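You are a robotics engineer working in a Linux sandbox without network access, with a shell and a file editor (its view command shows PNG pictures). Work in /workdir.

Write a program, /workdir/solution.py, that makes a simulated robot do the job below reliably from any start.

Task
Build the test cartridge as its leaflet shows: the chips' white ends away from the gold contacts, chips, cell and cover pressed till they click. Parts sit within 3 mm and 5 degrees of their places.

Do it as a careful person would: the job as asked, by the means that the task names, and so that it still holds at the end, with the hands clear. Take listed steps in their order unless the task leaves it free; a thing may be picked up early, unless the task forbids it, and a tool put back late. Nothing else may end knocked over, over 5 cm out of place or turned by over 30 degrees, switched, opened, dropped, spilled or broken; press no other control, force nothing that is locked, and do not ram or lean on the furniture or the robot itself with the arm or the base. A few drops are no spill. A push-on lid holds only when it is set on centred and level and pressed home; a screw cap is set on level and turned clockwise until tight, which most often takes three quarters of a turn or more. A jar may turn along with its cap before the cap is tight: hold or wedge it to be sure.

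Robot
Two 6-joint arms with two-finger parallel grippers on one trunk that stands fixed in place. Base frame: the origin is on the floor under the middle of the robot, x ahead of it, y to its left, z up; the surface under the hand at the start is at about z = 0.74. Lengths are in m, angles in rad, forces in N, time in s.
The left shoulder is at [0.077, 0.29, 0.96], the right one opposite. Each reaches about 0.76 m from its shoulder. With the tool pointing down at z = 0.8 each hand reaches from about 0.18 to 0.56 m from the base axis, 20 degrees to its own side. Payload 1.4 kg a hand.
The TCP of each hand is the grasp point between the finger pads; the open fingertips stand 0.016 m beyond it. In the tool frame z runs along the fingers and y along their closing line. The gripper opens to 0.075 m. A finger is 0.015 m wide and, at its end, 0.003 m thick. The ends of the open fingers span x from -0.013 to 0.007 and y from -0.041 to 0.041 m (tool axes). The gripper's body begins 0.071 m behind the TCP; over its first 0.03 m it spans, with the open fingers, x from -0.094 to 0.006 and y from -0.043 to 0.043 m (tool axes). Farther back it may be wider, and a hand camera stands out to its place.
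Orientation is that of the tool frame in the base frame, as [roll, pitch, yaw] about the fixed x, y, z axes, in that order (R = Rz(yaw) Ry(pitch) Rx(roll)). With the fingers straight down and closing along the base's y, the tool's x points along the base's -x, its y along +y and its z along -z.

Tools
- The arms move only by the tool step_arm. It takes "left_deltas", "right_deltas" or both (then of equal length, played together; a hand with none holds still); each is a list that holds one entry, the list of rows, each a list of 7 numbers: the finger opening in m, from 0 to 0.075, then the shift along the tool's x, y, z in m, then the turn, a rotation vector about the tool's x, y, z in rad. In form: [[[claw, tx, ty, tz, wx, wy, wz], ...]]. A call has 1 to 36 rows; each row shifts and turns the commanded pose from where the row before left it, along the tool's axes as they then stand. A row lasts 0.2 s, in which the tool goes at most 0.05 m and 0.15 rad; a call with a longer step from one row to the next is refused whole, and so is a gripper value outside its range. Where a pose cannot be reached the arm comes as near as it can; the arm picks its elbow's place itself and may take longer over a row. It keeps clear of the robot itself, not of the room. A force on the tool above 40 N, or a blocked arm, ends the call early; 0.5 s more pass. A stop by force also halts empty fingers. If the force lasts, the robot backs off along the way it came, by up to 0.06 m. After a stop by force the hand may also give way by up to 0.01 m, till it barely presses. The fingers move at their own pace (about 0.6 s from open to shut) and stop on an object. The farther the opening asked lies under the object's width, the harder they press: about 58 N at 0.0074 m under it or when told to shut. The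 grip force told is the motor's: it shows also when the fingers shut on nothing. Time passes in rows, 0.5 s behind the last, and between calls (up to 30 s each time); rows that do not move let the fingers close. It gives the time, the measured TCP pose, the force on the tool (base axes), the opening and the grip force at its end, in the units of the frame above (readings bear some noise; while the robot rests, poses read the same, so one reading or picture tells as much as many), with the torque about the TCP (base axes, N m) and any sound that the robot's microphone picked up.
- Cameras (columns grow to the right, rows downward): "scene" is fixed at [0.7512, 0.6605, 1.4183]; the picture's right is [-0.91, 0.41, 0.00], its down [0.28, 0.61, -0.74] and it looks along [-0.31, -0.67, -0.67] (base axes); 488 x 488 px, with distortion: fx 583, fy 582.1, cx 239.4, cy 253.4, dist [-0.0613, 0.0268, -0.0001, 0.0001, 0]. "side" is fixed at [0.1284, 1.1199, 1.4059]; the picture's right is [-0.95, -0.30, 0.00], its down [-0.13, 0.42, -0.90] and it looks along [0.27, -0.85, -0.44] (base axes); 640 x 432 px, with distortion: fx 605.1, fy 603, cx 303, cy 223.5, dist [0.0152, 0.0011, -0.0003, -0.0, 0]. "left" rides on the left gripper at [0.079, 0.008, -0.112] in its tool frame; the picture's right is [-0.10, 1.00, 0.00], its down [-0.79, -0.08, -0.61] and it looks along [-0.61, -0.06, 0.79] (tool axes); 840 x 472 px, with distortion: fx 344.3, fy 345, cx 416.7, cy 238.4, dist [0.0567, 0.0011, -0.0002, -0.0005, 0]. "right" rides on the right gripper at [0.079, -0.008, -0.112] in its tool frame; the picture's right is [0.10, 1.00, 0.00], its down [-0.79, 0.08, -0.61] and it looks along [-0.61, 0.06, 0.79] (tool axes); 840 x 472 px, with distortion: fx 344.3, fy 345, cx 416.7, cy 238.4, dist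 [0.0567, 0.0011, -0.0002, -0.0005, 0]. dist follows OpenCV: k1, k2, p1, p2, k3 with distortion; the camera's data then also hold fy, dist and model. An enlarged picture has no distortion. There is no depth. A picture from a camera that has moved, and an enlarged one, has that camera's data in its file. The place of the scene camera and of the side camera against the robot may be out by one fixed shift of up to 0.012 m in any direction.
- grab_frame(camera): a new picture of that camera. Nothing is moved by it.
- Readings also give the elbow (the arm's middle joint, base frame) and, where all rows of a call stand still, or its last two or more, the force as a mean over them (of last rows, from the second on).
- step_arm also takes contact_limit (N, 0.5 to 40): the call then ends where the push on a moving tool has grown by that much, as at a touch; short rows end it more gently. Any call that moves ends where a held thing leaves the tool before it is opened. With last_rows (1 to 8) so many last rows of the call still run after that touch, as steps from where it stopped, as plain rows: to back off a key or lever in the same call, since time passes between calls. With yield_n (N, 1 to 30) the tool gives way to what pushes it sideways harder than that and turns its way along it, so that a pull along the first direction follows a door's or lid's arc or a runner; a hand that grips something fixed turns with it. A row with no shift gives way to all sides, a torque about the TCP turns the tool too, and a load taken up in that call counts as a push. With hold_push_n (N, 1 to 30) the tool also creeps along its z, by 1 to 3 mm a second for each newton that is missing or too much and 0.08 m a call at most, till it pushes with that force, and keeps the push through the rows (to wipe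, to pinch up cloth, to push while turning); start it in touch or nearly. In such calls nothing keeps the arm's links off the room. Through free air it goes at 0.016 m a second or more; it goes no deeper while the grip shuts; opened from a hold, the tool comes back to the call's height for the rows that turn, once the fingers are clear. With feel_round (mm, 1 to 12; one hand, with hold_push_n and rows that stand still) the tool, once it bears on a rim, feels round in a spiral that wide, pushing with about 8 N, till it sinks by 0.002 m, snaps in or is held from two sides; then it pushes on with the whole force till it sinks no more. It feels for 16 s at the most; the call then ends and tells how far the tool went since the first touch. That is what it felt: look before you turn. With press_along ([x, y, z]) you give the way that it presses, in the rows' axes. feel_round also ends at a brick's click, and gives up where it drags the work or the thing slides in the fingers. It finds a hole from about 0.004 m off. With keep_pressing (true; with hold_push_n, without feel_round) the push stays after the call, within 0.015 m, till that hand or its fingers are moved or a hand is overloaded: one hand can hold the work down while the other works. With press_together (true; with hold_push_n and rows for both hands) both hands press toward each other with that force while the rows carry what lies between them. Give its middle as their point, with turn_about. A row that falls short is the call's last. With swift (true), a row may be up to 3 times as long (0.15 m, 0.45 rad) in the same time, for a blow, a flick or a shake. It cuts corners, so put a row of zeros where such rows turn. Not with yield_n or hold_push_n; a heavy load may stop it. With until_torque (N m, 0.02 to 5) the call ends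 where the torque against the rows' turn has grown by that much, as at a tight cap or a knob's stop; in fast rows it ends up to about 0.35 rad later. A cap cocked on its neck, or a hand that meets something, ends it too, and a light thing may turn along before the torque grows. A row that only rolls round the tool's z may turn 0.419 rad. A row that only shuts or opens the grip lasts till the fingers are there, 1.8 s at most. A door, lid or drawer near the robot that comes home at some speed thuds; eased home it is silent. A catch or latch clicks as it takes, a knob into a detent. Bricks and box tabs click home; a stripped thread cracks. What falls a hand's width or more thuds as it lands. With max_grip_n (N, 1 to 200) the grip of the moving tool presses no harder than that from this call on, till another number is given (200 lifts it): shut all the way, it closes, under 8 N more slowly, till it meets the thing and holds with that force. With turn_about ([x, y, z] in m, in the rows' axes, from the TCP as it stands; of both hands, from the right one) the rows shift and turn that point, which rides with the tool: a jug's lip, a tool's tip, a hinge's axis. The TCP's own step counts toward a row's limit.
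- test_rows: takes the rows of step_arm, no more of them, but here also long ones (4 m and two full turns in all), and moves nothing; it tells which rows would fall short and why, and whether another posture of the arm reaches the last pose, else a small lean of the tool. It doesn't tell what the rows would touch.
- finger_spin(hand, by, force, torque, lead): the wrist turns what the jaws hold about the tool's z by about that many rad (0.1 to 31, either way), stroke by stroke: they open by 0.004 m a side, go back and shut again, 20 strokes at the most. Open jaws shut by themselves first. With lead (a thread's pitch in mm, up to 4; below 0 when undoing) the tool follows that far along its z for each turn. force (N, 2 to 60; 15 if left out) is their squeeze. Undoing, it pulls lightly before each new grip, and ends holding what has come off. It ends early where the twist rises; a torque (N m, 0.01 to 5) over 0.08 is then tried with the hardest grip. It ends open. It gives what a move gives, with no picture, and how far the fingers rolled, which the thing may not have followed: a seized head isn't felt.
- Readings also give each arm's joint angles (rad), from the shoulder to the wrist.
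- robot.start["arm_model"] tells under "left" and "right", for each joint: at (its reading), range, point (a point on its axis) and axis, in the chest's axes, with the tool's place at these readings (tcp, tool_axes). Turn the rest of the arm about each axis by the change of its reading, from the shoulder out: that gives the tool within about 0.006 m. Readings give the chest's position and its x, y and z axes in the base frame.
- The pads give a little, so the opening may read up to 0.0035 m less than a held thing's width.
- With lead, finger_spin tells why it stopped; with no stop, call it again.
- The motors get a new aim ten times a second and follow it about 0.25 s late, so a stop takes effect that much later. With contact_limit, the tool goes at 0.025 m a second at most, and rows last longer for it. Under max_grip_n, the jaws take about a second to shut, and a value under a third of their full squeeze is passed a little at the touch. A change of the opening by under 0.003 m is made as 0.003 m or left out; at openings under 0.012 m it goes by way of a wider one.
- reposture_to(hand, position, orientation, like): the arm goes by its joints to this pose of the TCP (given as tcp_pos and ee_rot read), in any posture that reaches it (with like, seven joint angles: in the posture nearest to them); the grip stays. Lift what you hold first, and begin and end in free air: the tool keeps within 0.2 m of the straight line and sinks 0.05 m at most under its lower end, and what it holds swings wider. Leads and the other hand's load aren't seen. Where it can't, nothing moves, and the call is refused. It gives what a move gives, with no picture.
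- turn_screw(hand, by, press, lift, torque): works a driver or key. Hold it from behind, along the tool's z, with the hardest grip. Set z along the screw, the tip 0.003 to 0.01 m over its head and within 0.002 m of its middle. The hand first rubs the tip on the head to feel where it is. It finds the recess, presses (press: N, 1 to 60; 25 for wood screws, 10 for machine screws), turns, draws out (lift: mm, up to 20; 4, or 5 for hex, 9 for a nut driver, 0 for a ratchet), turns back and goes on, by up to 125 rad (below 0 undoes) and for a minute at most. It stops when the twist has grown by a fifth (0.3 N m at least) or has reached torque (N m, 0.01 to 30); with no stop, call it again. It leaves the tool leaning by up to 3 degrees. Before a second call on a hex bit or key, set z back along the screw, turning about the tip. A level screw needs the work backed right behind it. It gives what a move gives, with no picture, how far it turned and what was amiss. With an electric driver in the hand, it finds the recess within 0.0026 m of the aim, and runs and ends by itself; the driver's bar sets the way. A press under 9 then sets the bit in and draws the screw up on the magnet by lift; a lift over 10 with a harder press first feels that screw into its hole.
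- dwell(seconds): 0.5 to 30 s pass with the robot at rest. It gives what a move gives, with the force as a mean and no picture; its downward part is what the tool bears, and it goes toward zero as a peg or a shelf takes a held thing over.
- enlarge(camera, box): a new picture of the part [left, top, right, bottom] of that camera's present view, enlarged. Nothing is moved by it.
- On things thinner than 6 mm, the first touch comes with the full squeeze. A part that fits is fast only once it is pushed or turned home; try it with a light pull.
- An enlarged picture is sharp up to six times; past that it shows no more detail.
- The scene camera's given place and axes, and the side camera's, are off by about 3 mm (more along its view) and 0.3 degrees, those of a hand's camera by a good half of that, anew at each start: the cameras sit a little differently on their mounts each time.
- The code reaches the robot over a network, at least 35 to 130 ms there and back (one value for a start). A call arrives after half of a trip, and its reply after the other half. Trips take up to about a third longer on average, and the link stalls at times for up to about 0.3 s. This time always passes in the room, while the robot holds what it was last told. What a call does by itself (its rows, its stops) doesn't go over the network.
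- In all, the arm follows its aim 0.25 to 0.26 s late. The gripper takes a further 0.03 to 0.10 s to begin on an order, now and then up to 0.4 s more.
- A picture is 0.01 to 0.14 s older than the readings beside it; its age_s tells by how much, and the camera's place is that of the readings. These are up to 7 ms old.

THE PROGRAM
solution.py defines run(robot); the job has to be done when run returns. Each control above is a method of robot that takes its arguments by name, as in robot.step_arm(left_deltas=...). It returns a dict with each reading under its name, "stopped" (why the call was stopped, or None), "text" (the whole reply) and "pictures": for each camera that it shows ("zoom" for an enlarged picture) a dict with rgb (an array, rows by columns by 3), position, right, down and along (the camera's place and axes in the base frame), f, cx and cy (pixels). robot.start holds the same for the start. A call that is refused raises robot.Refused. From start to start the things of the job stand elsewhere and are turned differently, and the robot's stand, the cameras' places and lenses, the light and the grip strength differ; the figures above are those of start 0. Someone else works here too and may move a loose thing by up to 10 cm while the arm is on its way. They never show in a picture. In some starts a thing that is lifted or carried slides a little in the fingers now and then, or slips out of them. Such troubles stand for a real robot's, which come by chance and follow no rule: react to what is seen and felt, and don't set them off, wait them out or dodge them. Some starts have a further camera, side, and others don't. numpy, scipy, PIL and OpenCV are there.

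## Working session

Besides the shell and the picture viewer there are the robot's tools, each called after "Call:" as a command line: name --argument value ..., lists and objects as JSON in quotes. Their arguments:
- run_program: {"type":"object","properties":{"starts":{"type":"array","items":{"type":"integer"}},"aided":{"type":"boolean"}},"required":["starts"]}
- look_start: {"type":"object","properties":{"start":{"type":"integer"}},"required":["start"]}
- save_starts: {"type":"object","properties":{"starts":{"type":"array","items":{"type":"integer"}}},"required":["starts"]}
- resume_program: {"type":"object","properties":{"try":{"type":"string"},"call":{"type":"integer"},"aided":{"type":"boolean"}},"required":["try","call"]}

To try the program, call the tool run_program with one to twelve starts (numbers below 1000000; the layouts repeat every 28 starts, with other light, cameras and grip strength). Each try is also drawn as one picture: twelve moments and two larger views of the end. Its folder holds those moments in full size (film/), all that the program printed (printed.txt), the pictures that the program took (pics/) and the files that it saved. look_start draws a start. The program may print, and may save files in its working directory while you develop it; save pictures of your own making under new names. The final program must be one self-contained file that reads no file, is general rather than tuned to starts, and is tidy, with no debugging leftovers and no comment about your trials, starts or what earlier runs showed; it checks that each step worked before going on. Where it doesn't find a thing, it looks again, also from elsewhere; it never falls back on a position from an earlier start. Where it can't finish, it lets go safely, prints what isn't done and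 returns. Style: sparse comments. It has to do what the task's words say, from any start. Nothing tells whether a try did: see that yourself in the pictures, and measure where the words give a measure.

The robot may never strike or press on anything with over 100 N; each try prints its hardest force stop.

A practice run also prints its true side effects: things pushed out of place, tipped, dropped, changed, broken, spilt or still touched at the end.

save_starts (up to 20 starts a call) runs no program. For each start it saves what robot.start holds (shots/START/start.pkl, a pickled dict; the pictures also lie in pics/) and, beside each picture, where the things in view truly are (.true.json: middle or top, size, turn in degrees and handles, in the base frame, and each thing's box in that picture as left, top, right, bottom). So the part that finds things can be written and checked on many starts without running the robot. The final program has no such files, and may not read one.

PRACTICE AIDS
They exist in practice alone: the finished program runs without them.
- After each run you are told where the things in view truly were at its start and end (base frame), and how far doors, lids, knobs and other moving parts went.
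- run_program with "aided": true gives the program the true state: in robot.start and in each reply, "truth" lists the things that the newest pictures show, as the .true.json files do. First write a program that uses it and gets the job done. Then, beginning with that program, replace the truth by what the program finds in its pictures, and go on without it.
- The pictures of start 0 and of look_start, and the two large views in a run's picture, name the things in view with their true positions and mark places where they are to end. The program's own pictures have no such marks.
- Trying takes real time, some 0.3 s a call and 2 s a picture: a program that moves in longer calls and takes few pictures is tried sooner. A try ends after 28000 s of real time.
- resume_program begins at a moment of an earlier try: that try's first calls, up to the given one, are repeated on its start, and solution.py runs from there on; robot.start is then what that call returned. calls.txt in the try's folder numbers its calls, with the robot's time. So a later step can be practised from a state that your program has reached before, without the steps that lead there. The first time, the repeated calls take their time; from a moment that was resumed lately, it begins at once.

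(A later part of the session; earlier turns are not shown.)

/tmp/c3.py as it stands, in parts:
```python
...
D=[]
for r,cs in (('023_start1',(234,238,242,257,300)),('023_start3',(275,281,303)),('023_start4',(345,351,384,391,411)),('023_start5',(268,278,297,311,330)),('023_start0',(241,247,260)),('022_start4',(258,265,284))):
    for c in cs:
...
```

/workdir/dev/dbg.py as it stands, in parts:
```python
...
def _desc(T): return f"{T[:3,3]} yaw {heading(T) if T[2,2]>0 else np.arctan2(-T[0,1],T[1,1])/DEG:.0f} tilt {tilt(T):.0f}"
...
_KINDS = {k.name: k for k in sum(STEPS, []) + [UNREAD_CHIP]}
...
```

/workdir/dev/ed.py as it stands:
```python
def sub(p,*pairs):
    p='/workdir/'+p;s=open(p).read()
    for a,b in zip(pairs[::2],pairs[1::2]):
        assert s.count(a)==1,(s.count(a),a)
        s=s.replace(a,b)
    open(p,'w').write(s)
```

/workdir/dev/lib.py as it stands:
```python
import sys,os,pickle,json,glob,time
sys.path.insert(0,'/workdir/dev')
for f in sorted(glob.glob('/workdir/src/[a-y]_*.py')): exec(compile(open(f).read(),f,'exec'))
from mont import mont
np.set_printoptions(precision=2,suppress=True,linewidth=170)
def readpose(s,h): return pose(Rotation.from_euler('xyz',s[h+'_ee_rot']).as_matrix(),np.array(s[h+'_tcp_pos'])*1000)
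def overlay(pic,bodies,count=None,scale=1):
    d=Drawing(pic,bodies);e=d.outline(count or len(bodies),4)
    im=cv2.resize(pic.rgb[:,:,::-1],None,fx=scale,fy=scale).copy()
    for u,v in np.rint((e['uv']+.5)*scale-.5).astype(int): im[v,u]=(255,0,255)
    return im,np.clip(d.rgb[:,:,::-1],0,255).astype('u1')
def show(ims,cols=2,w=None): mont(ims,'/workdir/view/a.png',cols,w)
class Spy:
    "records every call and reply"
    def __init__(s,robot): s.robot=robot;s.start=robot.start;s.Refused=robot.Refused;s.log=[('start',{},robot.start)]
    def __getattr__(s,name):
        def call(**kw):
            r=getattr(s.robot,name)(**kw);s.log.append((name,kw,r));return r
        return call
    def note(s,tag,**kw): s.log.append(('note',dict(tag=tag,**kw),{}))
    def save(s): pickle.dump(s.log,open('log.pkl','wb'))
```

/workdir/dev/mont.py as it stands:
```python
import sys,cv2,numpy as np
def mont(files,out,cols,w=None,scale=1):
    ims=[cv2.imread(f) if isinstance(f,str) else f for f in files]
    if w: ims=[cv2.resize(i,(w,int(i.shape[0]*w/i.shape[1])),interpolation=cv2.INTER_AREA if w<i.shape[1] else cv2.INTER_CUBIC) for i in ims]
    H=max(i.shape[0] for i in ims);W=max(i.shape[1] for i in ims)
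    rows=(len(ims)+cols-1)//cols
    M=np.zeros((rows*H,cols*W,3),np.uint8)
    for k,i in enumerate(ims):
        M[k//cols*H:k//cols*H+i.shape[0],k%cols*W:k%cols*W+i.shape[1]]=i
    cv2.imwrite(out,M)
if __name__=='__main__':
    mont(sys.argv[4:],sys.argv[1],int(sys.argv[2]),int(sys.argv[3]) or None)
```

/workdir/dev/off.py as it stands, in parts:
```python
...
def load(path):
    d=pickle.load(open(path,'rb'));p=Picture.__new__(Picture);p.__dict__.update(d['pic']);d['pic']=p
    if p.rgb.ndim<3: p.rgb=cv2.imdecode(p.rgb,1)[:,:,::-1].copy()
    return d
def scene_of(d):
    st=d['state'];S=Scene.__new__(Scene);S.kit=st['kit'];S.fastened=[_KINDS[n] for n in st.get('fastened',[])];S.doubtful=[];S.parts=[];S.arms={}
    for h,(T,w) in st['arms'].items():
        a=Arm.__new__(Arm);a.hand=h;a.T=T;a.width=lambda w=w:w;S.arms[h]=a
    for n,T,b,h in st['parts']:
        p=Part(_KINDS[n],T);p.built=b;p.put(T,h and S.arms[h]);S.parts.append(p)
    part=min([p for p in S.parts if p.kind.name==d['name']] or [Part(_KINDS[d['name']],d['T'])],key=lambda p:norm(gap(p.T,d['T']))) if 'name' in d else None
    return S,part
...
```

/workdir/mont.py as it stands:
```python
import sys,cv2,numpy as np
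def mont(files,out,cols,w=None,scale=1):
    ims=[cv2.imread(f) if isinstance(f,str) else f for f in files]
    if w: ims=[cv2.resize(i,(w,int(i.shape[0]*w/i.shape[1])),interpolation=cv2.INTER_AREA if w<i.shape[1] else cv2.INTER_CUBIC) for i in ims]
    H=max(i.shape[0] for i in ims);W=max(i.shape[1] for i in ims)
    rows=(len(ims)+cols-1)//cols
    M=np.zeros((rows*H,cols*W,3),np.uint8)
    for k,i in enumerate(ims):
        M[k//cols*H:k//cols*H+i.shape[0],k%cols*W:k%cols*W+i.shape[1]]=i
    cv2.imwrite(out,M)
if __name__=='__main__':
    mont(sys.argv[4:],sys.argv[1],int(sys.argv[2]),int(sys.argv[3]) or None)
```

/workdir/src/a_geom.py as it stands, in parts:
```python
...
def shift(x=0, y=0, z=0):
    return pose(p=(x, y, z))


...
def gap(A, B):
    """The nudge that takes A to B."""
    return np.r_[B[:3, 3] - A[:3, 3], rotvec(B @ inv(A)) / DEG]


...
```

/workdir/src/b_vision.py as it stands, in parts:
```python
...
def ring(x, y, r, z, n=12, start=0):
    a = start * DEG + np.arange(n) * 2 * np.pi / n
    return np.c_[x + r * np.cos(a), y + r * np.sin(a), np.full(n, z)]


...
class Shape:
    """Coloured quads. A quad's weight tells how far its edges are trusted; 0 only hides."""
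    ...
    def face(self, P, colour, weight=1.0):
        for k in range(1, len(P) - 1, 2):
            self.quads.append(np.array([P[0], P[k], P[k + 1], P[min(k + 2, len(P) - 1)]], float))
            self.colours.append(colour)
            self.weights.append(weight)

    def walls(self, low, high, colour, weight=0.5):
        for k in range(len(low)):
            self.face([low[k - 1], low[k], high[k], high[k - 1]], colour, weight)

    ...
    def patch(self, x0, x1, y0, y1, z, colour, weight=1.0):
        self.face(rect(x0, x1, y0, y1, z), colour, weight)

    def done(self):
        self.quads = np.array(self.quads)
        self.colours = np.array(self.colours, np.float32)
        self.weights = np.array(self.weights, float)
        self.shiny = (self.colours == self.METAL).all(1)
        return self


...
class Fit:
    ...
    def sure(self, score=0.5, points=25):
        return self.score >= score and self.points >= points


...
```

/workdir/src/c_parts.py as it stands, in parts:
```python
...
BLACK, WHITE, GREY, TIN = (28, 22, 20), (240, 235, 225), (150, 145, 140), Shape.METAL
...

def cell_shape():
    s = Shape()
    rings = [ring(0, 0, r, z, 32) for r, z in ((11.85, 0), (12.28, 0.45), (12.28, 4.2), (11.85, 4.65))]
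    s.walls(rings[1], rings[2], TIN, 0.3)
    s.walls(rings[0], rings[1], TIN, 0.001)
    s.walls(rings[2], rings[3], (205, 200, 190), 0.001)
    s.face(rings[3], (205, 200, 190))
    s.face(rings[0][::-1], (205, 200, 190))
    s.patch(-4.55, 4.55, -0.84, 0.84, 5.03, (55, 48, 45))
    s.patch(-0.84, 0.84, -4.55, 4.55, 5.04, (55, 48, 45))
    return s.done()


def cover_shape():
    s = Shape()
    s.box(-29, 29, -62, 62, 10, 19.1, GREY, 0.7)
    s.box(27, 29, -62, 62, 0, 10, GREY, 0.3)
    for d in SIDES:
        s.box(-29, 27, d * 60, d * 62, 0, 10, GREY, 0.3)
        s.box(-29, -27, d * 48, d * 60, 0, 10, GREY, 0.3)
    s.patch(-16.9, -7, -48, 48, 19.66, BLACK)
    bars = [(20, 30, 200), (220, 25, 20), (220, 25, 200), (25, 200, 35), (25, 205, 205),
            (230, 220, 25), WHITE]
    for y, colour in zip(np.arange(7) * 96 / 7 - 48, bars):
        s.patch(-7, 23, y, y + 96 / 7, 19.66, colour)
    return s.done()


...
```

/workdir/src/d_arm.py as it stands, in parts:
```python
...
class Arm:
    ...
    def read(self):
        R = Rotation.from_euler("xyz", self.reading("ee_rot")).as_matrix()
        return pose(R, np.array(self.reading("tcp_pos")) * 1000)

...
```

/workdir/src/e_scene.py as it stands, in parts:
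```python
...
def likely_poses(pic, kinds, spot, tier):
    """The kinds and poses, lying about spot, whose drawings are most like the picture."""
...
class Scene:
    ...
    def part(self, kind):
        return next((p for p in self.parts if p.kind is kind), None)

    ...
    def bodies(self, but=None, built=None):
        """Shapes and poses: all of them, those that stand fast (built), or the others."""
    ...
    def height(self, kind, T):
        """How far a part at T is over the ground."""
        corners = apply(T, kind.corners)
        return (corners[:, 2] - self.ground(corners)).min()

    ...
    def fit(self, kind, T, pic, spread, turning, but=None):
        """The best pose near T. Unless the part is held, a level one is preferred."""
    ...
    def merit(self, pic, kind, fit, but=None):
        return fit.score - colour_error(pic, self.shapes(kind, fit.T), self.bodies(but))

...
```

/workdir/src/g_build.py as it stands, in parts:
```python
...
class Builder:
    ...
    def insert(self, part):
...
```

```bash
cd /workdir && sed -n '/INSERT board/,/\[ 60\]/p' runs/023_start7/log.txt | cut -c1-250 | head -40; echo; sed -n '/\[ 9[0-9]\]/,/\[165\]/p' runs/023_start5/log.txt | cut -c1-200 | head -70
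```

```text
[ 29] INSERT board [566.9 255.4 779.6] yaw -0 tilt 1 t=34 real=71
[ 34]   home 1  [ 0.2  0.7  1.3  0.1 -0.2  0. ] look 0.84
[ 36]   misfit [0.4 2.7 0.4] [ 0.3  0.2  2.7  0.  -0.4 -0. ]
[ 39]   home 1  [-0.1  0.1  1.5  0.2 -0.1  0. ] look 0.82
[ 41]   misfit [0.4 2.7 0.2] [-0.2  0.3  2.7  0.1 -0.2 -0. ]
[ 44]   home 1  [-0.2 -0.4  2.3  0.2 -0.  -0. ] look 0.79
[ 46]   misfit [0.9 2.6 0.3] [-0.7 -0.   2.6  0.1 -0.3 -0.1]
[ 47] Trouble: the board does not go in
[ 47] RECOVER t=51 real=116
[ 48]   SET_ASIDE board [502.4  72.9 788.2] yaw 0 tilt 0 t=52 real=118
[ 49]     STOP stopped in row 12 (left hand): the force on the tool changed by as much as was asked; the 
[ 52] search left [442.   73.2 898.2] yaw -0 tilt 170
[ 54] find board False [-1.2  1.1 -1.  -0.5 -0.4 -0.3] 0.01 21
[ 55] identify board [499.1  42.1 751. ] False (1.8s)
[ 56] identify board [ 566.8 -137.   751. ] False (1.8s)
[ 57] identify board [474.9 295.4 751. ] False (1.6s)
[ 58] identify board [476.1 192.5 751. ] False (1.5s)
[ 59] identify board [413.4  69.4 740. ] False (1.1s)
[ 60] search left [ 317.6  139.4 1005.1] yaw -0 tilt 160

[ 94]   home 3 [0.5 0.6 1.9] [-0.2  0.4  0.7] [ 0.1 -0.1 -0.4 -0.2 -0.  -0.2] look 0.78
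[ 96]   misfit [0.2 5.1 0.2] [-0.1  0.   5.1 -0.1  0.1 -0.2]
[ 99]   *** heard: snap
[100]   bear True [-3.  3.  6.] [ 2. -1. 13.] [ 1. -0. 16.] grip 52 [465.7  38.7 786.4] yaw -0 tilt 170
[103] misfit [0.1 0.5 0.1] [ 0.   0.1  0.5 -0.  -0.1 -0.2]
[103] PICK big chip [474.8 326.2 744.6] yaw -148 tilt 179 t=117 real=249
[105]   look left wide [ 3.  -1.6 -4.1 -0.5 -1.7 -0.3] 0.78 137
[106]   find big chip False [ 0.1  0.   0.  -0.3  0.8 -0. ] 0.00 0
[107]   find big chip False [-0.8 -0.5 -0.4 -0.3  0.8 -0.7] 0.00 0
[107] Trouble: the big chip is not where it was
[107] RECOVER t=121 real=257
[110] search left [426.3 326.4 903.8] yaw -0 tilt 175
[112] identify program chip [469.3  23.2 751. ] False (2.3s)
[113] FOUND big chip [559.7 362.  748.9] yaw -150 tilt 180
[113] identify program chip [556.9 360.8 740. ] True (1.2s)
[113] PICK big chip [559.7 362.  748.9] yaw -150 tilt 180 t=129 real=275
[116]   close left w 36.5 [557.1 363.4 757. ] yaw -59 tilt 165
[120]   home 2 [-0.7  1.9  1.6] [-0.3 -1.  -0.8 -0.  -0.2  0.1] look 0.90
[125]   gripped 35.6 [ 0.4 -0.6 -0.9  0.  -0.1  0.2]
[127]   find big chip False [-0.8  0.9  4.8 -7.7 -1.  -2.7] 0.29 104
[128]   find big chip False [-3.4 -3.7  2.4 16.8 10.9 -1.3] 0.35 169
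[128] Trouble: the big chip is not where it was
[128] RECOVER t=146 real=309
[129]   SET_ASIDE big chip [557.5 361.1 783.5] yaw -149 tilt 180 t=148 real=310
[131]     STOP stopped in row 15 (left hand): the force on the tool changed by as much as was asked; the 
[134] search left [462.3 260.8 902.3] yaw 0 tilt 175
[136] FOUND big chip [512.8 260.5 755.3] yaw -0 tilt 180
[136] identify program chip [508.  258.6 751. ] True (0.8s)
[136] PICK big chip [512.8 260.5 755.3] yaw -0 tilt 180 t=164 real=340
[139]   find big chip False [-2.   2.1  0.7 -6.8  0.2  0.4] 0.05 3
[140]   find big chip False [-2.   0.6 -0.4 -0.2  0.  -1. ] 0.01 0
[140] Trouble: the big chip is not where it was
[140] RECOVER t=171 real=351
[143] search left [467.2 259.8 903.2] yaw -0 tilt 175
[145] FOUND big chip [512.5 260.7 755.1] yaw 180 tilt 180
[145] identify program chip [506.7 258.7 751. ] True (0.9s)
[145] PICK big chip [512.5 260.7 755.1] yaw 180 tilt 180 t=180 real=363
[148]   find big chip False [-2.8  0.6 -0.7  0.2  0.1 -0.1] 0.07 8
[149]   find big chip False [-4.4 -1.   1.   8.   0.8  0.5] 0.13 10
[149] Trouble: the big chip is not where it was
[149] RECOVER t=186 real=370
[152] search left [466.4 259.7 902.6] yaw 0 tilt 175
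[154] FOUND big chip [512.5 260.6 755.1] yaw -0 tilt 180
[154] identify program chip [506.6 258.8 751. ] True (1.2s)
[154] PICK big chip [512.5 260.6 755.1] yaw -0 tilt 180 t=197 real=384
[157]   find big chip False [-2.2  0.9 -0.3 -0.2 -0.   0.3] 0.05 6
[158]   find big chip False [ 0.   0.7 -0.2 -0.2  0.   0.4] 0.01 0
[158] Trouble: the big chip is not where it was
[158] RECOVER t=204 real=392
[161] search left [467.1 258.9 902.9] yaw 0 tilt 175
[163] FOUND big chip [511.5 260.6 755.9] yaw -180 tilt 178
[163] identify program chip [506.7 259.2 751. ] True (1.1s)
[163] PICK big chip [511.5 260.6 755.9] yaw -180 tilt 178 t=213 real=402
[166]   find big chip False [ 0.3  0.6  0.5 -2.  -0.4 -0.5] 0.55 21
[167]   close left w 15.8 [509.2 260.8 764.8] yaw 0 tilt 172
[171]   home 2 [ 1.3 -0.3 -1.3] [-0.8  0.9 -0.3 -0.   0.3 -0. ] look 0.91
[174]   gripped 15.0 [-0.1  0.4  0.2  0.2 -0.5  0.1]
[176] HAND_OVER big chip [508.8 260.1 774.4] yaw 180 tilt 180 t=225 real=421
[181]   look right wide [  4.6 -12.   -3.4  -0.9   1.2   0.3] 0.91 67
[182]   read True big chip -> program chip [-0.8 -0.2  0.   0.4  0.6  0.7]
[182]   close right w 36.5 [370.8 -17.3 854. ] yaw 87 tilt 105
[186]   home 2 [ 0.4 -3.9 -0.4] [-0.2 -0.6  1.1 -0.   0.1 -0.1] look 0.91
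[189]   gripped 35.8 [ 1.9 -0.6 -0.3  0.6  0.1 -0.2]
[193] LAY_DOWN program chip [371.8   3.7 859.1] yaw 155 tilt 110 t=252 real=460
[195]   look right wide [ 4.7 -1.8 -4.1 -0.8  0.2  0.9] 0.92 1215
[202] PICK program chip [334.4  15.8 738.3] yaw 44 tilt 0 t=264 real=475
[206]   close left w 36.5 [333.7  16.1 761.8] yaw -46 tilt 170
[210]   home 2 [ 2.1  0.3 -0. ] [ 0.5 -0.2 -1.3  0.1  0.2  0.1] look 0.88
[213]   gripped 35.6 [ 0.5 -0.3  0.9  0.1  0.1  0.2]
[215] INSERT program chip [333.6  14.3 753.6] yaw 44 tilt 0 t=282 real=498
```

```bash
cd /workdir && sed -i "s/,('022_start4',(258,265,284))//" /tmp/c3.py; rm -f view/a.png; python mont.py view/a.png 3 520 runs/023_start5/o125_*.jpg runs/023_start5/o127_*.jpg runs/023_start5/o128_*.jpg runs/023_start5/o136_*.jpg runs/023_start5/o139_*.jpg runs/023_start5/o140_*.jpg runs/023_start5/o148_*.jpg runs/023_start5/o166_*.jpg; cd /tmp; python /tmp/c3.py
```

```text
0 [0.79 0.79 0.79 0.8  0.81] [0.74 5.05 4.7  0.87]
1 [0.81 0.84 0.81 0.76 0.7 ] [0.74 4.92 4.7  0.87]
2 [0.86 0.85 0.84 0.82 0.82] [0.74 4.92 4.58 0.87]
3 [0.87 0.87 0.86 0.85 0.83] [0.74 4.92 4.58 0.83]
0 [0.85 0.86 0.87 0.87 0.86] [0.83 4.92 4.58 0.83]
1 [0.77 0.83 0.87 0.85 0.79] [0.83 4.94 4.58 0.83]
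2 [0.87 0.88 0.87 0.86 0.85] [0.83 4.94 4.52 0.83]
3 [0.86 0.87 0.88 0.87 0.86] [0.83 4.94 4.52 0.83]
023_start1 234 0.90 156 kit [ -45.02 -195.47   10.66] tilt 0.3 
023_start1 238 0.89 213 kit [ -44.96 -195.31   10.28] tilt 0.3 
023_start1 242 0.84 229 kit [ -45.46 -195.62   10.32] tilt 0.4 
023_start1 257 0.84 223 kit [ -44.62 -195.78   10.45] tilt 0.4 
023_start1 300 0.82 198 kit [ -43.59 -193.01   10.25] tilt 0.3 
023_start3 275 0.90 165 kit [ -45.21 -194.71   11.11] tilt 0.5 
023_start3 281 0.85 219 kit [ -45.2  -194.14   10.34] tilt 0.4 
023_start3 303 0.85 223 kit [ -45.37 -192.51   10.91] tilt 0.3 
023_start4 345 0.90 220 kit [ -45.68 -195.46    9.89] tilt 0.5 
023_start4 351 0.86 226 kit [ -45.91 -194.11    9.98] tilt 0.6 
023_start4 384 0.87 147 kit [ -44.79 -191.63   27.65] tilt 1.1 tool [ 1.09  0.07 14.71] w 22.9
023_start4 391 0.91 125 kit [ -8.4  -37.99  16.59] tilt 1.0 tool [ 1.32  0.04 14.31] w 22.9
023_start4 411 0.93 139 kit [ -9.52 -39.93  16.24] tilt 4.8 tool [ 1.23  0.03 12.95] w 22.7
023_start5 268 0.87 153 kit [ -45.19 -194.53    9.86] tilt 0.4 
023_start5 278 0.88 233 kit [ -45.48 -194.86   10.21] tilt 0.2 
023_start5 297 0.87 147 kit [ -43.78 -188.89   26.01] tilt 1.3 tool [ 1.36  0.12 15.14] w 23.2
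023_start5 311 0.88 144 kit [ -9.92 -39.6   14.77] tilt 0.9 tool [ 1.7   0.09 14.56] w 23.2
023_start5 330 0.92 146 kit [ -9.29 -39.24  15.78] tilt 0.5 tool [ 1.53  0.11 14.81] w 23.2
023_start0 241 0.89 159 kit [ -45.22 -194.48    9.83] tilt 0.7 
023_start0 247 0.87 237 kit [ -45.73 -195.06   10.17] tilt 0.5 
023_start0 260 0.85 217 kit [ -44.43 -191.27   10.6 ] tilt 0.4 
```

View /workdir/view/a.png

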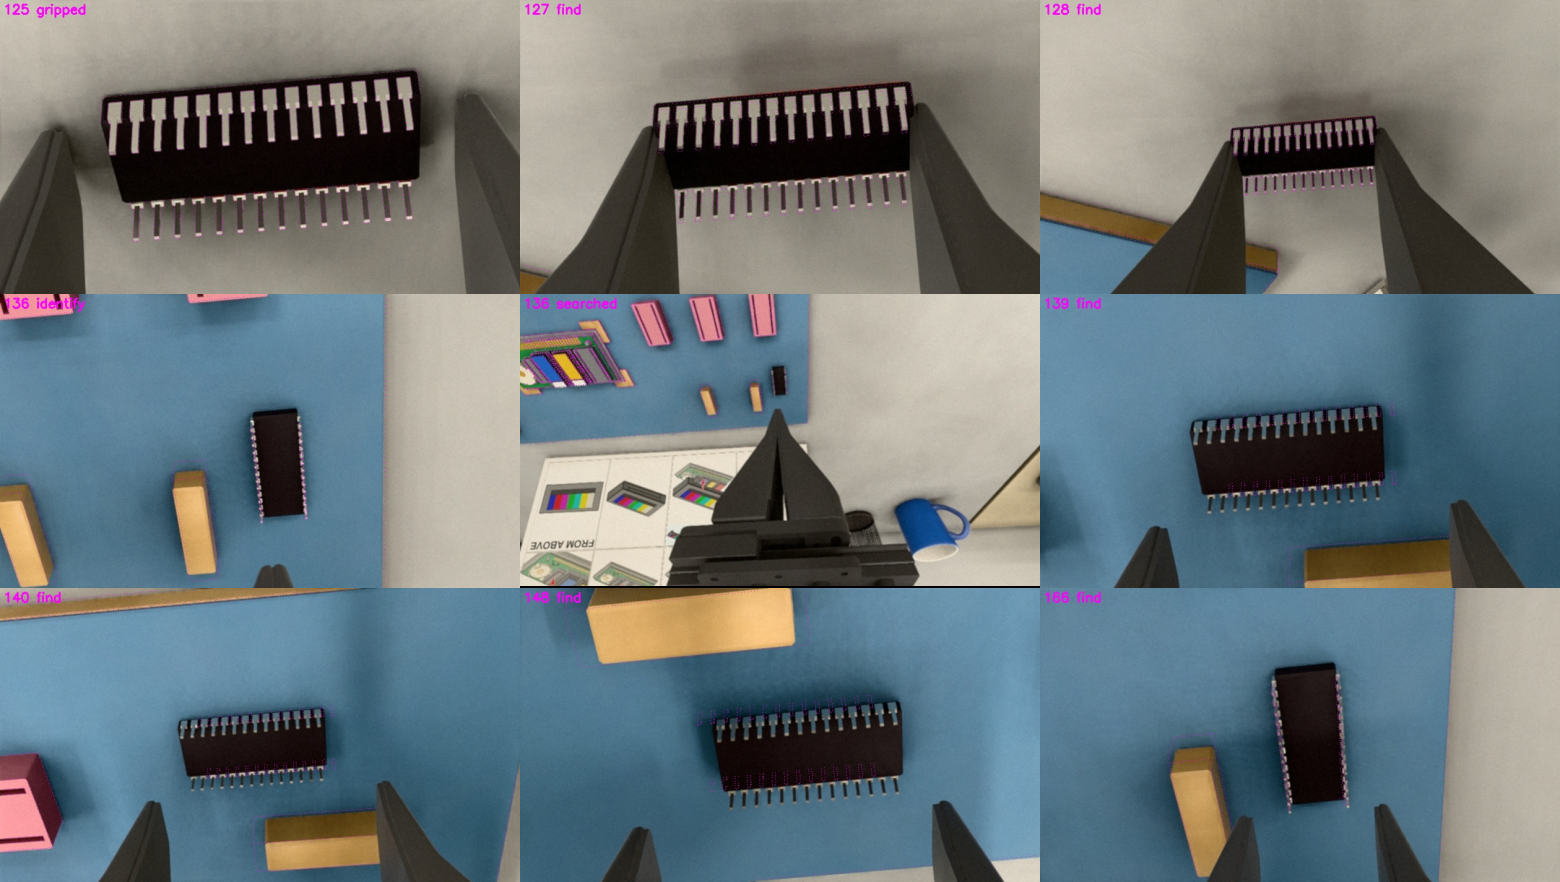

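```bash
cd /workdir && python - <<'E'
import sys; sys.path.insert(0,'dev')
from ed import sub
s=open('src/c_parts.py').read()
a=s.index('def cell_shape'); b=s.index('def cover_shape')
s=s[:a]+'''def cell_shape():
    """The bevels are left out: only their outer edges show for sure."""
    s = Shape()
    low, high = (ring(0, 0, 12.25, z, 32) for z in (0.83, 4.5))
    s.walls(low, high, TIN)
    s.face(high, (205, 200, 190))
    s.face(low[::-1], (205, 200, 190))
    s.patch(-4.52, 4.52, -0.83, 0.83, 4.94, (55, 48, 45))
    s.patch(-0.83, 0.83, -4.52, 4.52, 4.95, (55, 48, 45))
    return s.done()


'''+s[b:]
open('src/c_parts.py','w').write(s)
E
cd /tmp; cat > /tmp/c4.py <<'E'
import sys; sys.path.insert(0,'/workdir/dev')
from off import *
out=sys.stdout.write
ims=[]
d=load('/workdir/runs/023_start5/d127_find.pkl'); S,part=scene_of(d); pic=d['pic']
T=d['T']
for dz in (0,-2,2):
  for sp,tu in ((2.5,6),(1,3)):
    f=S.fit(part.kind,shift(z=dz)@T,pic,sp,tu,part); out(f"{dz} {sp} {gap(T,f.T)} {f.score:.2f} {f.points}\n")
ims+=overlay(pic,[(part.kind.shape,T)]+S.bodies(part),1)
d=load('/workdir/runs/023_start5/d136_ident.pkl'); S,_=scene_of(d); pic=d['pic']
kinds=[_KINDS[n] for n in d['kinds']]
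for kind,T in likely_poses(pic,kinds,d['spot'],0)[:5]:
    f=S.fit(kind,T,pic,5,12); out(f"{kind.name} {_desc(T)} -> {_desc(f.T)} {f.score:.2f} {f.points} h {S.height(kind,f.T):.1f} merit {S.merit(pic,kind,f):.2f}\n")
kind,T=likely_poses(pic,kinds,d['spot'],0)[0]
ims+=overlay(pic,[(kind.shape,T)]+S.bodies(),1)
show(ims,2,800)
E
rm -f /workdir/view/a.png; python /tmp/c4.py
```

```text
0 2.5 [-0.24  1.36  4.84 -6.51 -3.92  0.11] 0.25 88
0 1 [-0.04  0.31 -0.17 -0.28 -0.08  0.07] 0.88 613
-2 2.5 [-0.03  0.28 -0.2  -0.14  0.    0.06] 0.88 618
-2 1 [-0.04  0.3  -0.18 -0.22 -0.12  0.11] 0.89 609
2 2.5 [-0.04  0.31 -0.17 -0.23 -0.04  0.06] 0.89 615
2 1 [-0.04  0.31 -0.17 -0.17 -0.06  0.09] 0.89 622Traceback (most recent call last):
  File "/tmp/c4.py", line 12, in <module>
    kinds=[_KINDS[n] for n in d['kinds']]
           ^^^^^^
NameError: name '_KINDS' is not defined
```

View /workdir/view/a.png

```text
The path /workdir/view/a.png does not exist. Please provide a valid path.
```

```bash
cd /tmp; sed -i 's/kinds=\[_KINDS\[n\] for/import off; kinds=[off._KINDS[n] for/; s/^out=sys.stdout.write/out=sys.stdout.write; import off; _desc=off._desc/' /tmp/c4.py; echo "__all__=[k for k in list(globals()) if not k.startswith('__')]" >> /workdir/dev/off.py; python /tmp/c4.py | tail -5
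```

```text
big chip [509.07 260.98 761.  ] yaw -180 tilt 180 -> [511.94 260.53 755.43] yaw 180 tilt 177 0.91 116 h -6.5 merit 0.64
big chip [509.07 260.98 761.  ] yaw -0 tilt 180 -> [511.94 260.53 755.43] yaw -0 tilt 177 0.91 116 h -6.5 merit 0.64
big chip [509.   260.22 761.  ] yaw -165 tilt 180 -> [511.93 260.52 755.42] yaw 180 tilt 177 0.91 128 h -6.5 merit 0.64
big chip [509.   260.22 761.  ] yaw 15 tilt 180 -> [511.93 260.52 755.42] yaw -0 tilt 177 0.91 128 h -6.5 merit 0.64
big chip [508.92 259.47 761.  ] yaw -15 tilt 180 -> [512.82 260.55 755.24] yaw -0 tilt 180 0.84 93 h -5.8 merit 0.57
```

View /workdir/view/a.png

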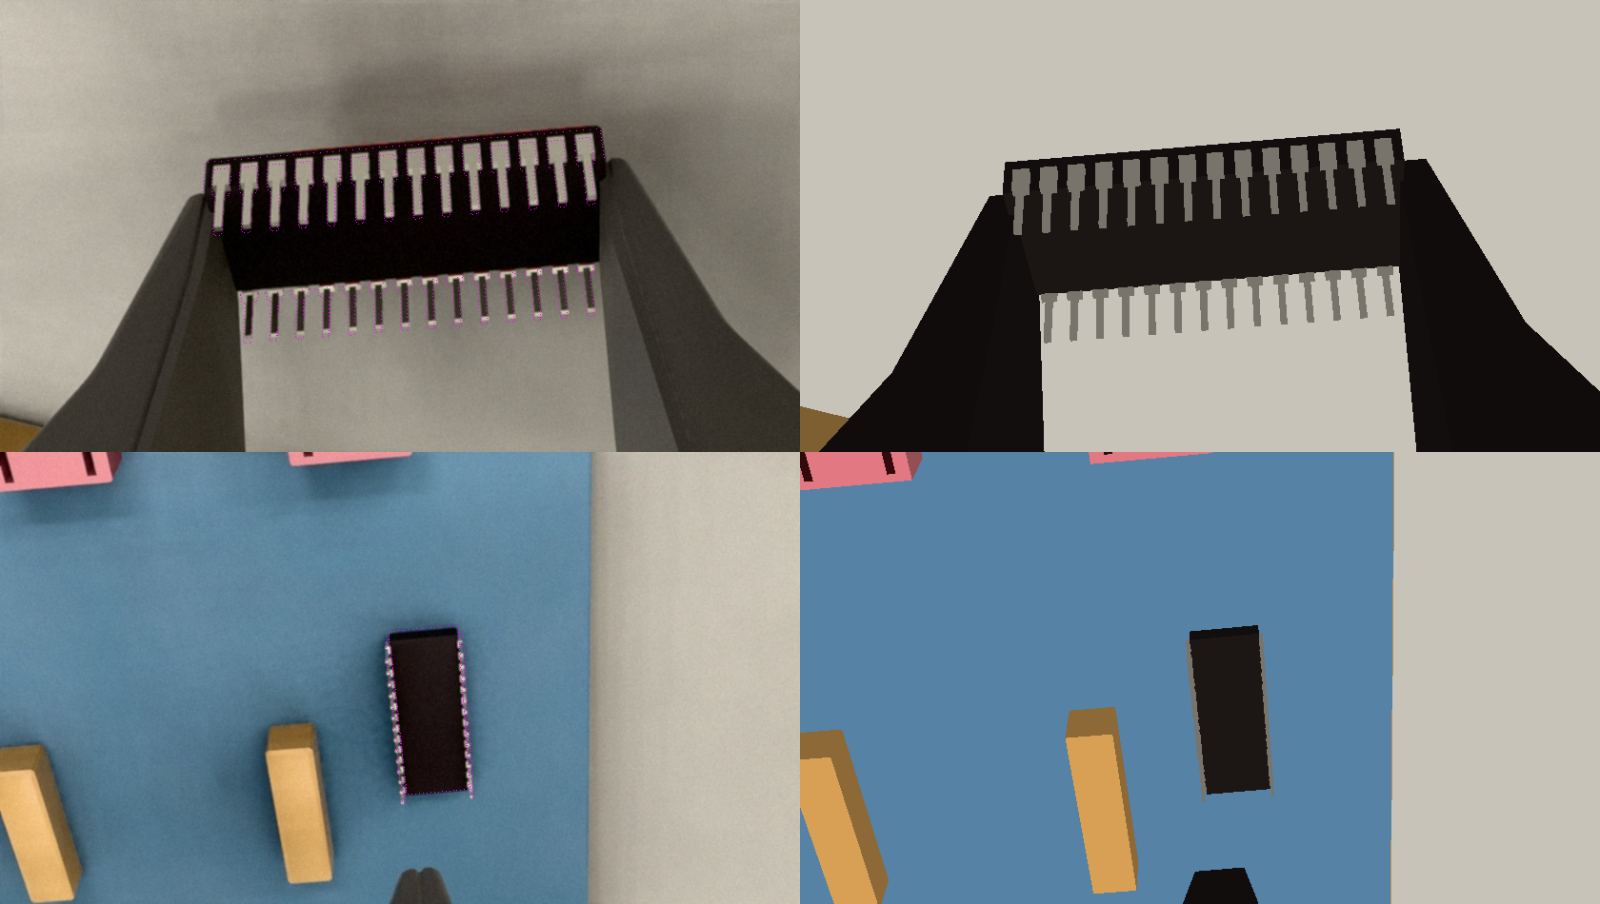

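```bash
cd /workdir && awk '{n=substr($0,2,3)+0} n>=160 && n<=300' runs/023_start4/log.txt | cut -c1-330; awk '{n=substr($0,2,3)+0} n>=18 && n<=32' runs/023_start3/log.txt | cut -c1-250; grep -c DWELL runs/023*/log.txt
```

```text
[163]   look left zoom [ 0.7  1.9 -1.1 -0.4  0.3  0.4] 0.49 800
[163]   home 1  [-0.   0.8  1.2 -0.1  0.2  0.3] look 0.49
[170]   bear False [-2.  1.  2.] [ 4. -1. 11.] [-4.  3. 15.] [ 2.  0. 20.] [ 1.  2. 22.] [-4.  5. 26.] grip 0 [505.8  67.5 789. ] yaw -90 tilt 165
[172]   look left zoom [-0.9 -2.5 -1.9 -0.5  0.1 -0.3] 0.48 1019
[172]   misfit [0.4 2.5 0.9] [-0.4  0.   2.5 -0.9 -0.   0. ]
[174]   home 1  [-0.1  1.   2.6 -0.4 -0.1 -0. ] look 0.55
[182]   bear False [1. 0. 1.] [ 6. -2. 10.] [ 4. -1. 14.] [ 2. -0. 17.] [ 1.  0. 21.] [-3.  0. 26.] [-4.  2. 28.] grip 0 [505.8  66.1 791.2] yaw -90 tilt 165
[184]   look left zoom [-0.2  0.4 -1.3  0.2  0.2  0.1] 0.45 891
[184]   misfit [1.7 4.2 0.1] [-0.4  1.5  4.2 -0.1  0.   0.3]
[192]   home 4 [-0.1  1.4  1.2] [ 1.5 -1.3  1.2] [-1.3  0.6  0. ] [-0.5 -0.3  0.3 -0.1  0.2 -0.1] look 0.59
[201]   bear False [-3.  2.  4.] [-2.  2. 12.] [ 1.  1. 17.] [ 2.  0. 22.] [-1.  3. 25.] [-4.  4. 27.] [-3.  4. 30.] [-4.  5. 31.] grip 0 [505.8  65.1 789.8] yaw -90 tilt 165
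[203]   look left zoom [-1.2 -1.6 -0.9 -0.1  0.2 -0.2] 0.49 938
[203]   misfit [1.8 4.4 0.2] [-0.3  1.6  4.4 -0.2  0.1  0.5]
[203] Trouble: the program chip does not sit in its place
[203] RECOVER t=235 real=501
[205] INSPECT program chip [505.9  69.1 764.3] yaw 1 tilt 0 t=241 real=505
[208] misfit [2.3 5.  0.4] [ 0.2  2.1  5.  -0.2 -0.3  0.6]
[208] PICK program chip [506.4  69.7 764.9] yaw 1 tilt 0 t=246 real=511
[211]   close left w 36.5 [506.1  71.  787.6] yaw -89 tilt 165
[219]   home 4 [-0. -1.  3.] [1.1 1.6 0.3] [0.8 1.3 0.5] [ 0.5  1.3 -0.  -0.4 -0.1  0.2] look 0.76
[222]   gripped 35.4 [ 0.   1.  -0.5 -0.4 -0.1  0.2]
[224] INSERT program chip [505.9  67.  778.8] yaw 1 tilt 1 t=263 real=536
[231]   look left zoom [-0.  -1.7 -1.7 -0.6  0.1  0. ] 0.48 836
[233]   look left zoom [ 0.1 -0.1 -0.3 -0.3  0.  -0. ] 0.50 852
[235]   look left zoom [ 0.1  0.9  0.8  0.3 -0.1 -0.2] 0.49 804
[239]   look left zoom [-0.3  0.3 -0.5  0.2  0.1  0.3] 0.50 844
[239]   home 6 [-1.   0.8  3.3] [ 1.1 -1.3 -1.3] [-0.4 -0.7 -0.5] [ 0.4 -0.6  0.8] [ 0.9 -2.  -1.7] [-0.1 -0.6 -0.3 -0.3  0.1 -0. ] look 0.50
[241]   look left zoom [-0.3  0.7  2.8  0.6 -0.2 -0.1] 0.48 724
[241]   misfit [2.9 4.6 0.7] [-2.1  1.9  4.6  0.6  0.2  0.1]
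[244]   look left zoom [-0.3 -0.3 -0.7  0.   0.2 -0.1] 0.48 771
[256]   look left zoom [-0.  -0.1 -0.4 -0.1 -0.1 -0. ] 0.47 741
[262]   look left zoom [ 0.4 -0.7 -1.3 -0.5  0.1 -0.2] 0.48 826
[266]   look left zoom [-0.2  0.2  0.7  0.2 -0.1  0. ] 0.49 853
[266]   home 12 [-0.5  0.5  1.2] [ 0.9 -1.9 -0.8] [ 0.5 -1.1  1.6] [ 0.8 -0.4 -1.1] [-1.2  0.8 -1. ] [1.3 0.2 0.4] [-0.6  1.3 -2.9] [0.6 1.1 1.7] [-0.1  1.5  1.8] [-0.3 -0.9  0.1] [-0.9 -1.2 -0.9] [ 0.6 -1.9  0.9  0.   0.   0. ] look 0.49
[266] Trouble: the hand does not come to its place
[266] RECOVER t=303 real=629
[267]   SET_ASIDE program chip [505.6  66.6 785.2] yaw 0 tilt 0 t=305 real=631
[269]     STOP stopped in row 13 (left hand): the force on the tool changed by as much as was asked; the 
[272] search left [485.2 127.1 897.1] yaw 0 tilt 170
[274] FOUND program chip [546.6 125.4 750.9] yaw 90 tilt 1
[274] identify program chip [545.3 124.6 751. ] True (1.2s)
[274] PICK program chip [546.6 125.4 750.9] yaw 90 tilt 1 t=316 real=650
[277]   close left w 36.5 [543.7 125.8 773.6] yaw -0 tilt 165
[279]   home 1  [ 0.1 -0.4  2.   0.  -0.1  0.1] look 0.82
[282]   gripped 35.4 [-1.   0.7 -0.5 -0.  -0.1  0.1]
[284] INSERT program chip [546.4 125.6 763.9] yaw 90 tilt 0 t=326 real=665
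[291]   look left zoom [ 0.1  0.3  0.5  0.   0.1 -0.1] 0.48 809
[291]   home 2 [ 0.6 -0.1  0. ] [-0.2  0.   1.  -0.3  0.  -0. ] look 0.48
[293]   misfit [0.7 4.4 0.4] [-0.4 -0.5  4.4  0.1  0.4 -0.4]
[296]   *** heard: snap
[297]   bear True [ 1. -0.  6.] [ 2. -0. 11.] [ 3. -3. 13.] grip 41 [505.9  70.  786. ] yaw -90 tilt 165
[300] misfit [0.2 0.1 0.2] [-0.  -0.1  0.1  0.1  0.2 -0.1]
[300] PICK logic chip [ 472.9 -102.5  757.8] yaw -1 tilt 0 t=343 real=717
[ 19]   look left wide [-7.4 -3.8 -6.4  2.7  4.5 -0.6] 0.86 471
[ 20]   find board True [-6.6 -0.1 -6.4  0.   1.5  0. ] 0.83 1394
[ 20]   close left w 38 [586.7 264.2 777.6] yaw -90 tilt 160
[ 24]   home 2 [1.  2.7 2.6] [ 1.1  0.2 -0.9  0.  -0.  -0.2] look 0.86
[ 31]   gripped 44.2 [ 3.6 -0.2  2.9 -0.3 -0.7 -0.2]
[ 31] Trouble: the fingers missed the board
[ 31] RECOVER t=39 real=89
runs/023_start0/log.txt:0
runs/023_start1/log.txt:0
runs/023_start3/log.txt:0
runs/023_start4/log.txt:0
runs/023_start5/log.txt:0
runs/023_start7/log.txt:0
```

```bash
cd /workdir && awk '{n=substr($0,2,3)+0} n>=128 && n<=162' runs/023_start4/log.txt | cut -c1-250; ls runs/023_start4/ | grep -E "^o(1[4-9]|20)" | tr '\n' ' '; rm -f view/a.png; python mont.py view/a.png 2 800 $(ls runs/023_start4/o163_*.jpg | head -1) $(ls runs/023_start4/o172_*.jpg | tail -1) $(ls runs/023_start4/o184_*.jpg | tail -1) $(ls runs/023_start4/o266_*.jpg | tail -1) runs/023_start3/o024_*.jpg runs/023_start3/o031_*.jpg
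```

```text
[129]   home 1  [-0.3  1.   2.  -0.1 -0.2  0.1] look 0.94
[132]   gripped 35.4 [ 0.5  0.3  0.2 -0.2  0.   0.2]
[134] INSERT program chip [560.8 289.9 766.9] yaw -167 tilt 1 t=163 real=359
[146]   home 4 [-0.4 -1.4 -0.5] [ 0.2 -0.7  2.4] [-1.2  0.1 -0.6] [-0.1  0.2 -0.4  0.  -0.3  0.1] look 0.56
[148]   misfit [1.2 4.  0.6] [-0.6  1.   4.   0.5 -0.4  0.1]
[156]   bear False [ 4. -3.  5.] [ 1.  0. 12.] [-5.  3. 16.] [ 3.  0. 19.] [ 1. -1. 23.] [-4.  3. 26.] [-4.  2. 29.] grip 40 [505.4  69.  784.4] yaw -90 tilt 171
[159] misfit [1.9 4.5 1.1] [-0.5  1.8  4.5 -1.1 -0.2  0.2]
[159] PRESS program chip [505.7  69.3 764.4] yaw 0 tilt 1 t=193 real=425
o146_1.jpg o148_2.jpg o159_3.jpg o163_4.jpg o163_5.jpg o172_6.jpg o172_7.jpg o174_8.jpg o184_0.jpg o184_9.jpg o192_1.jpg o203_2.jpg o203_3.jpg o208_4.jpg 
```

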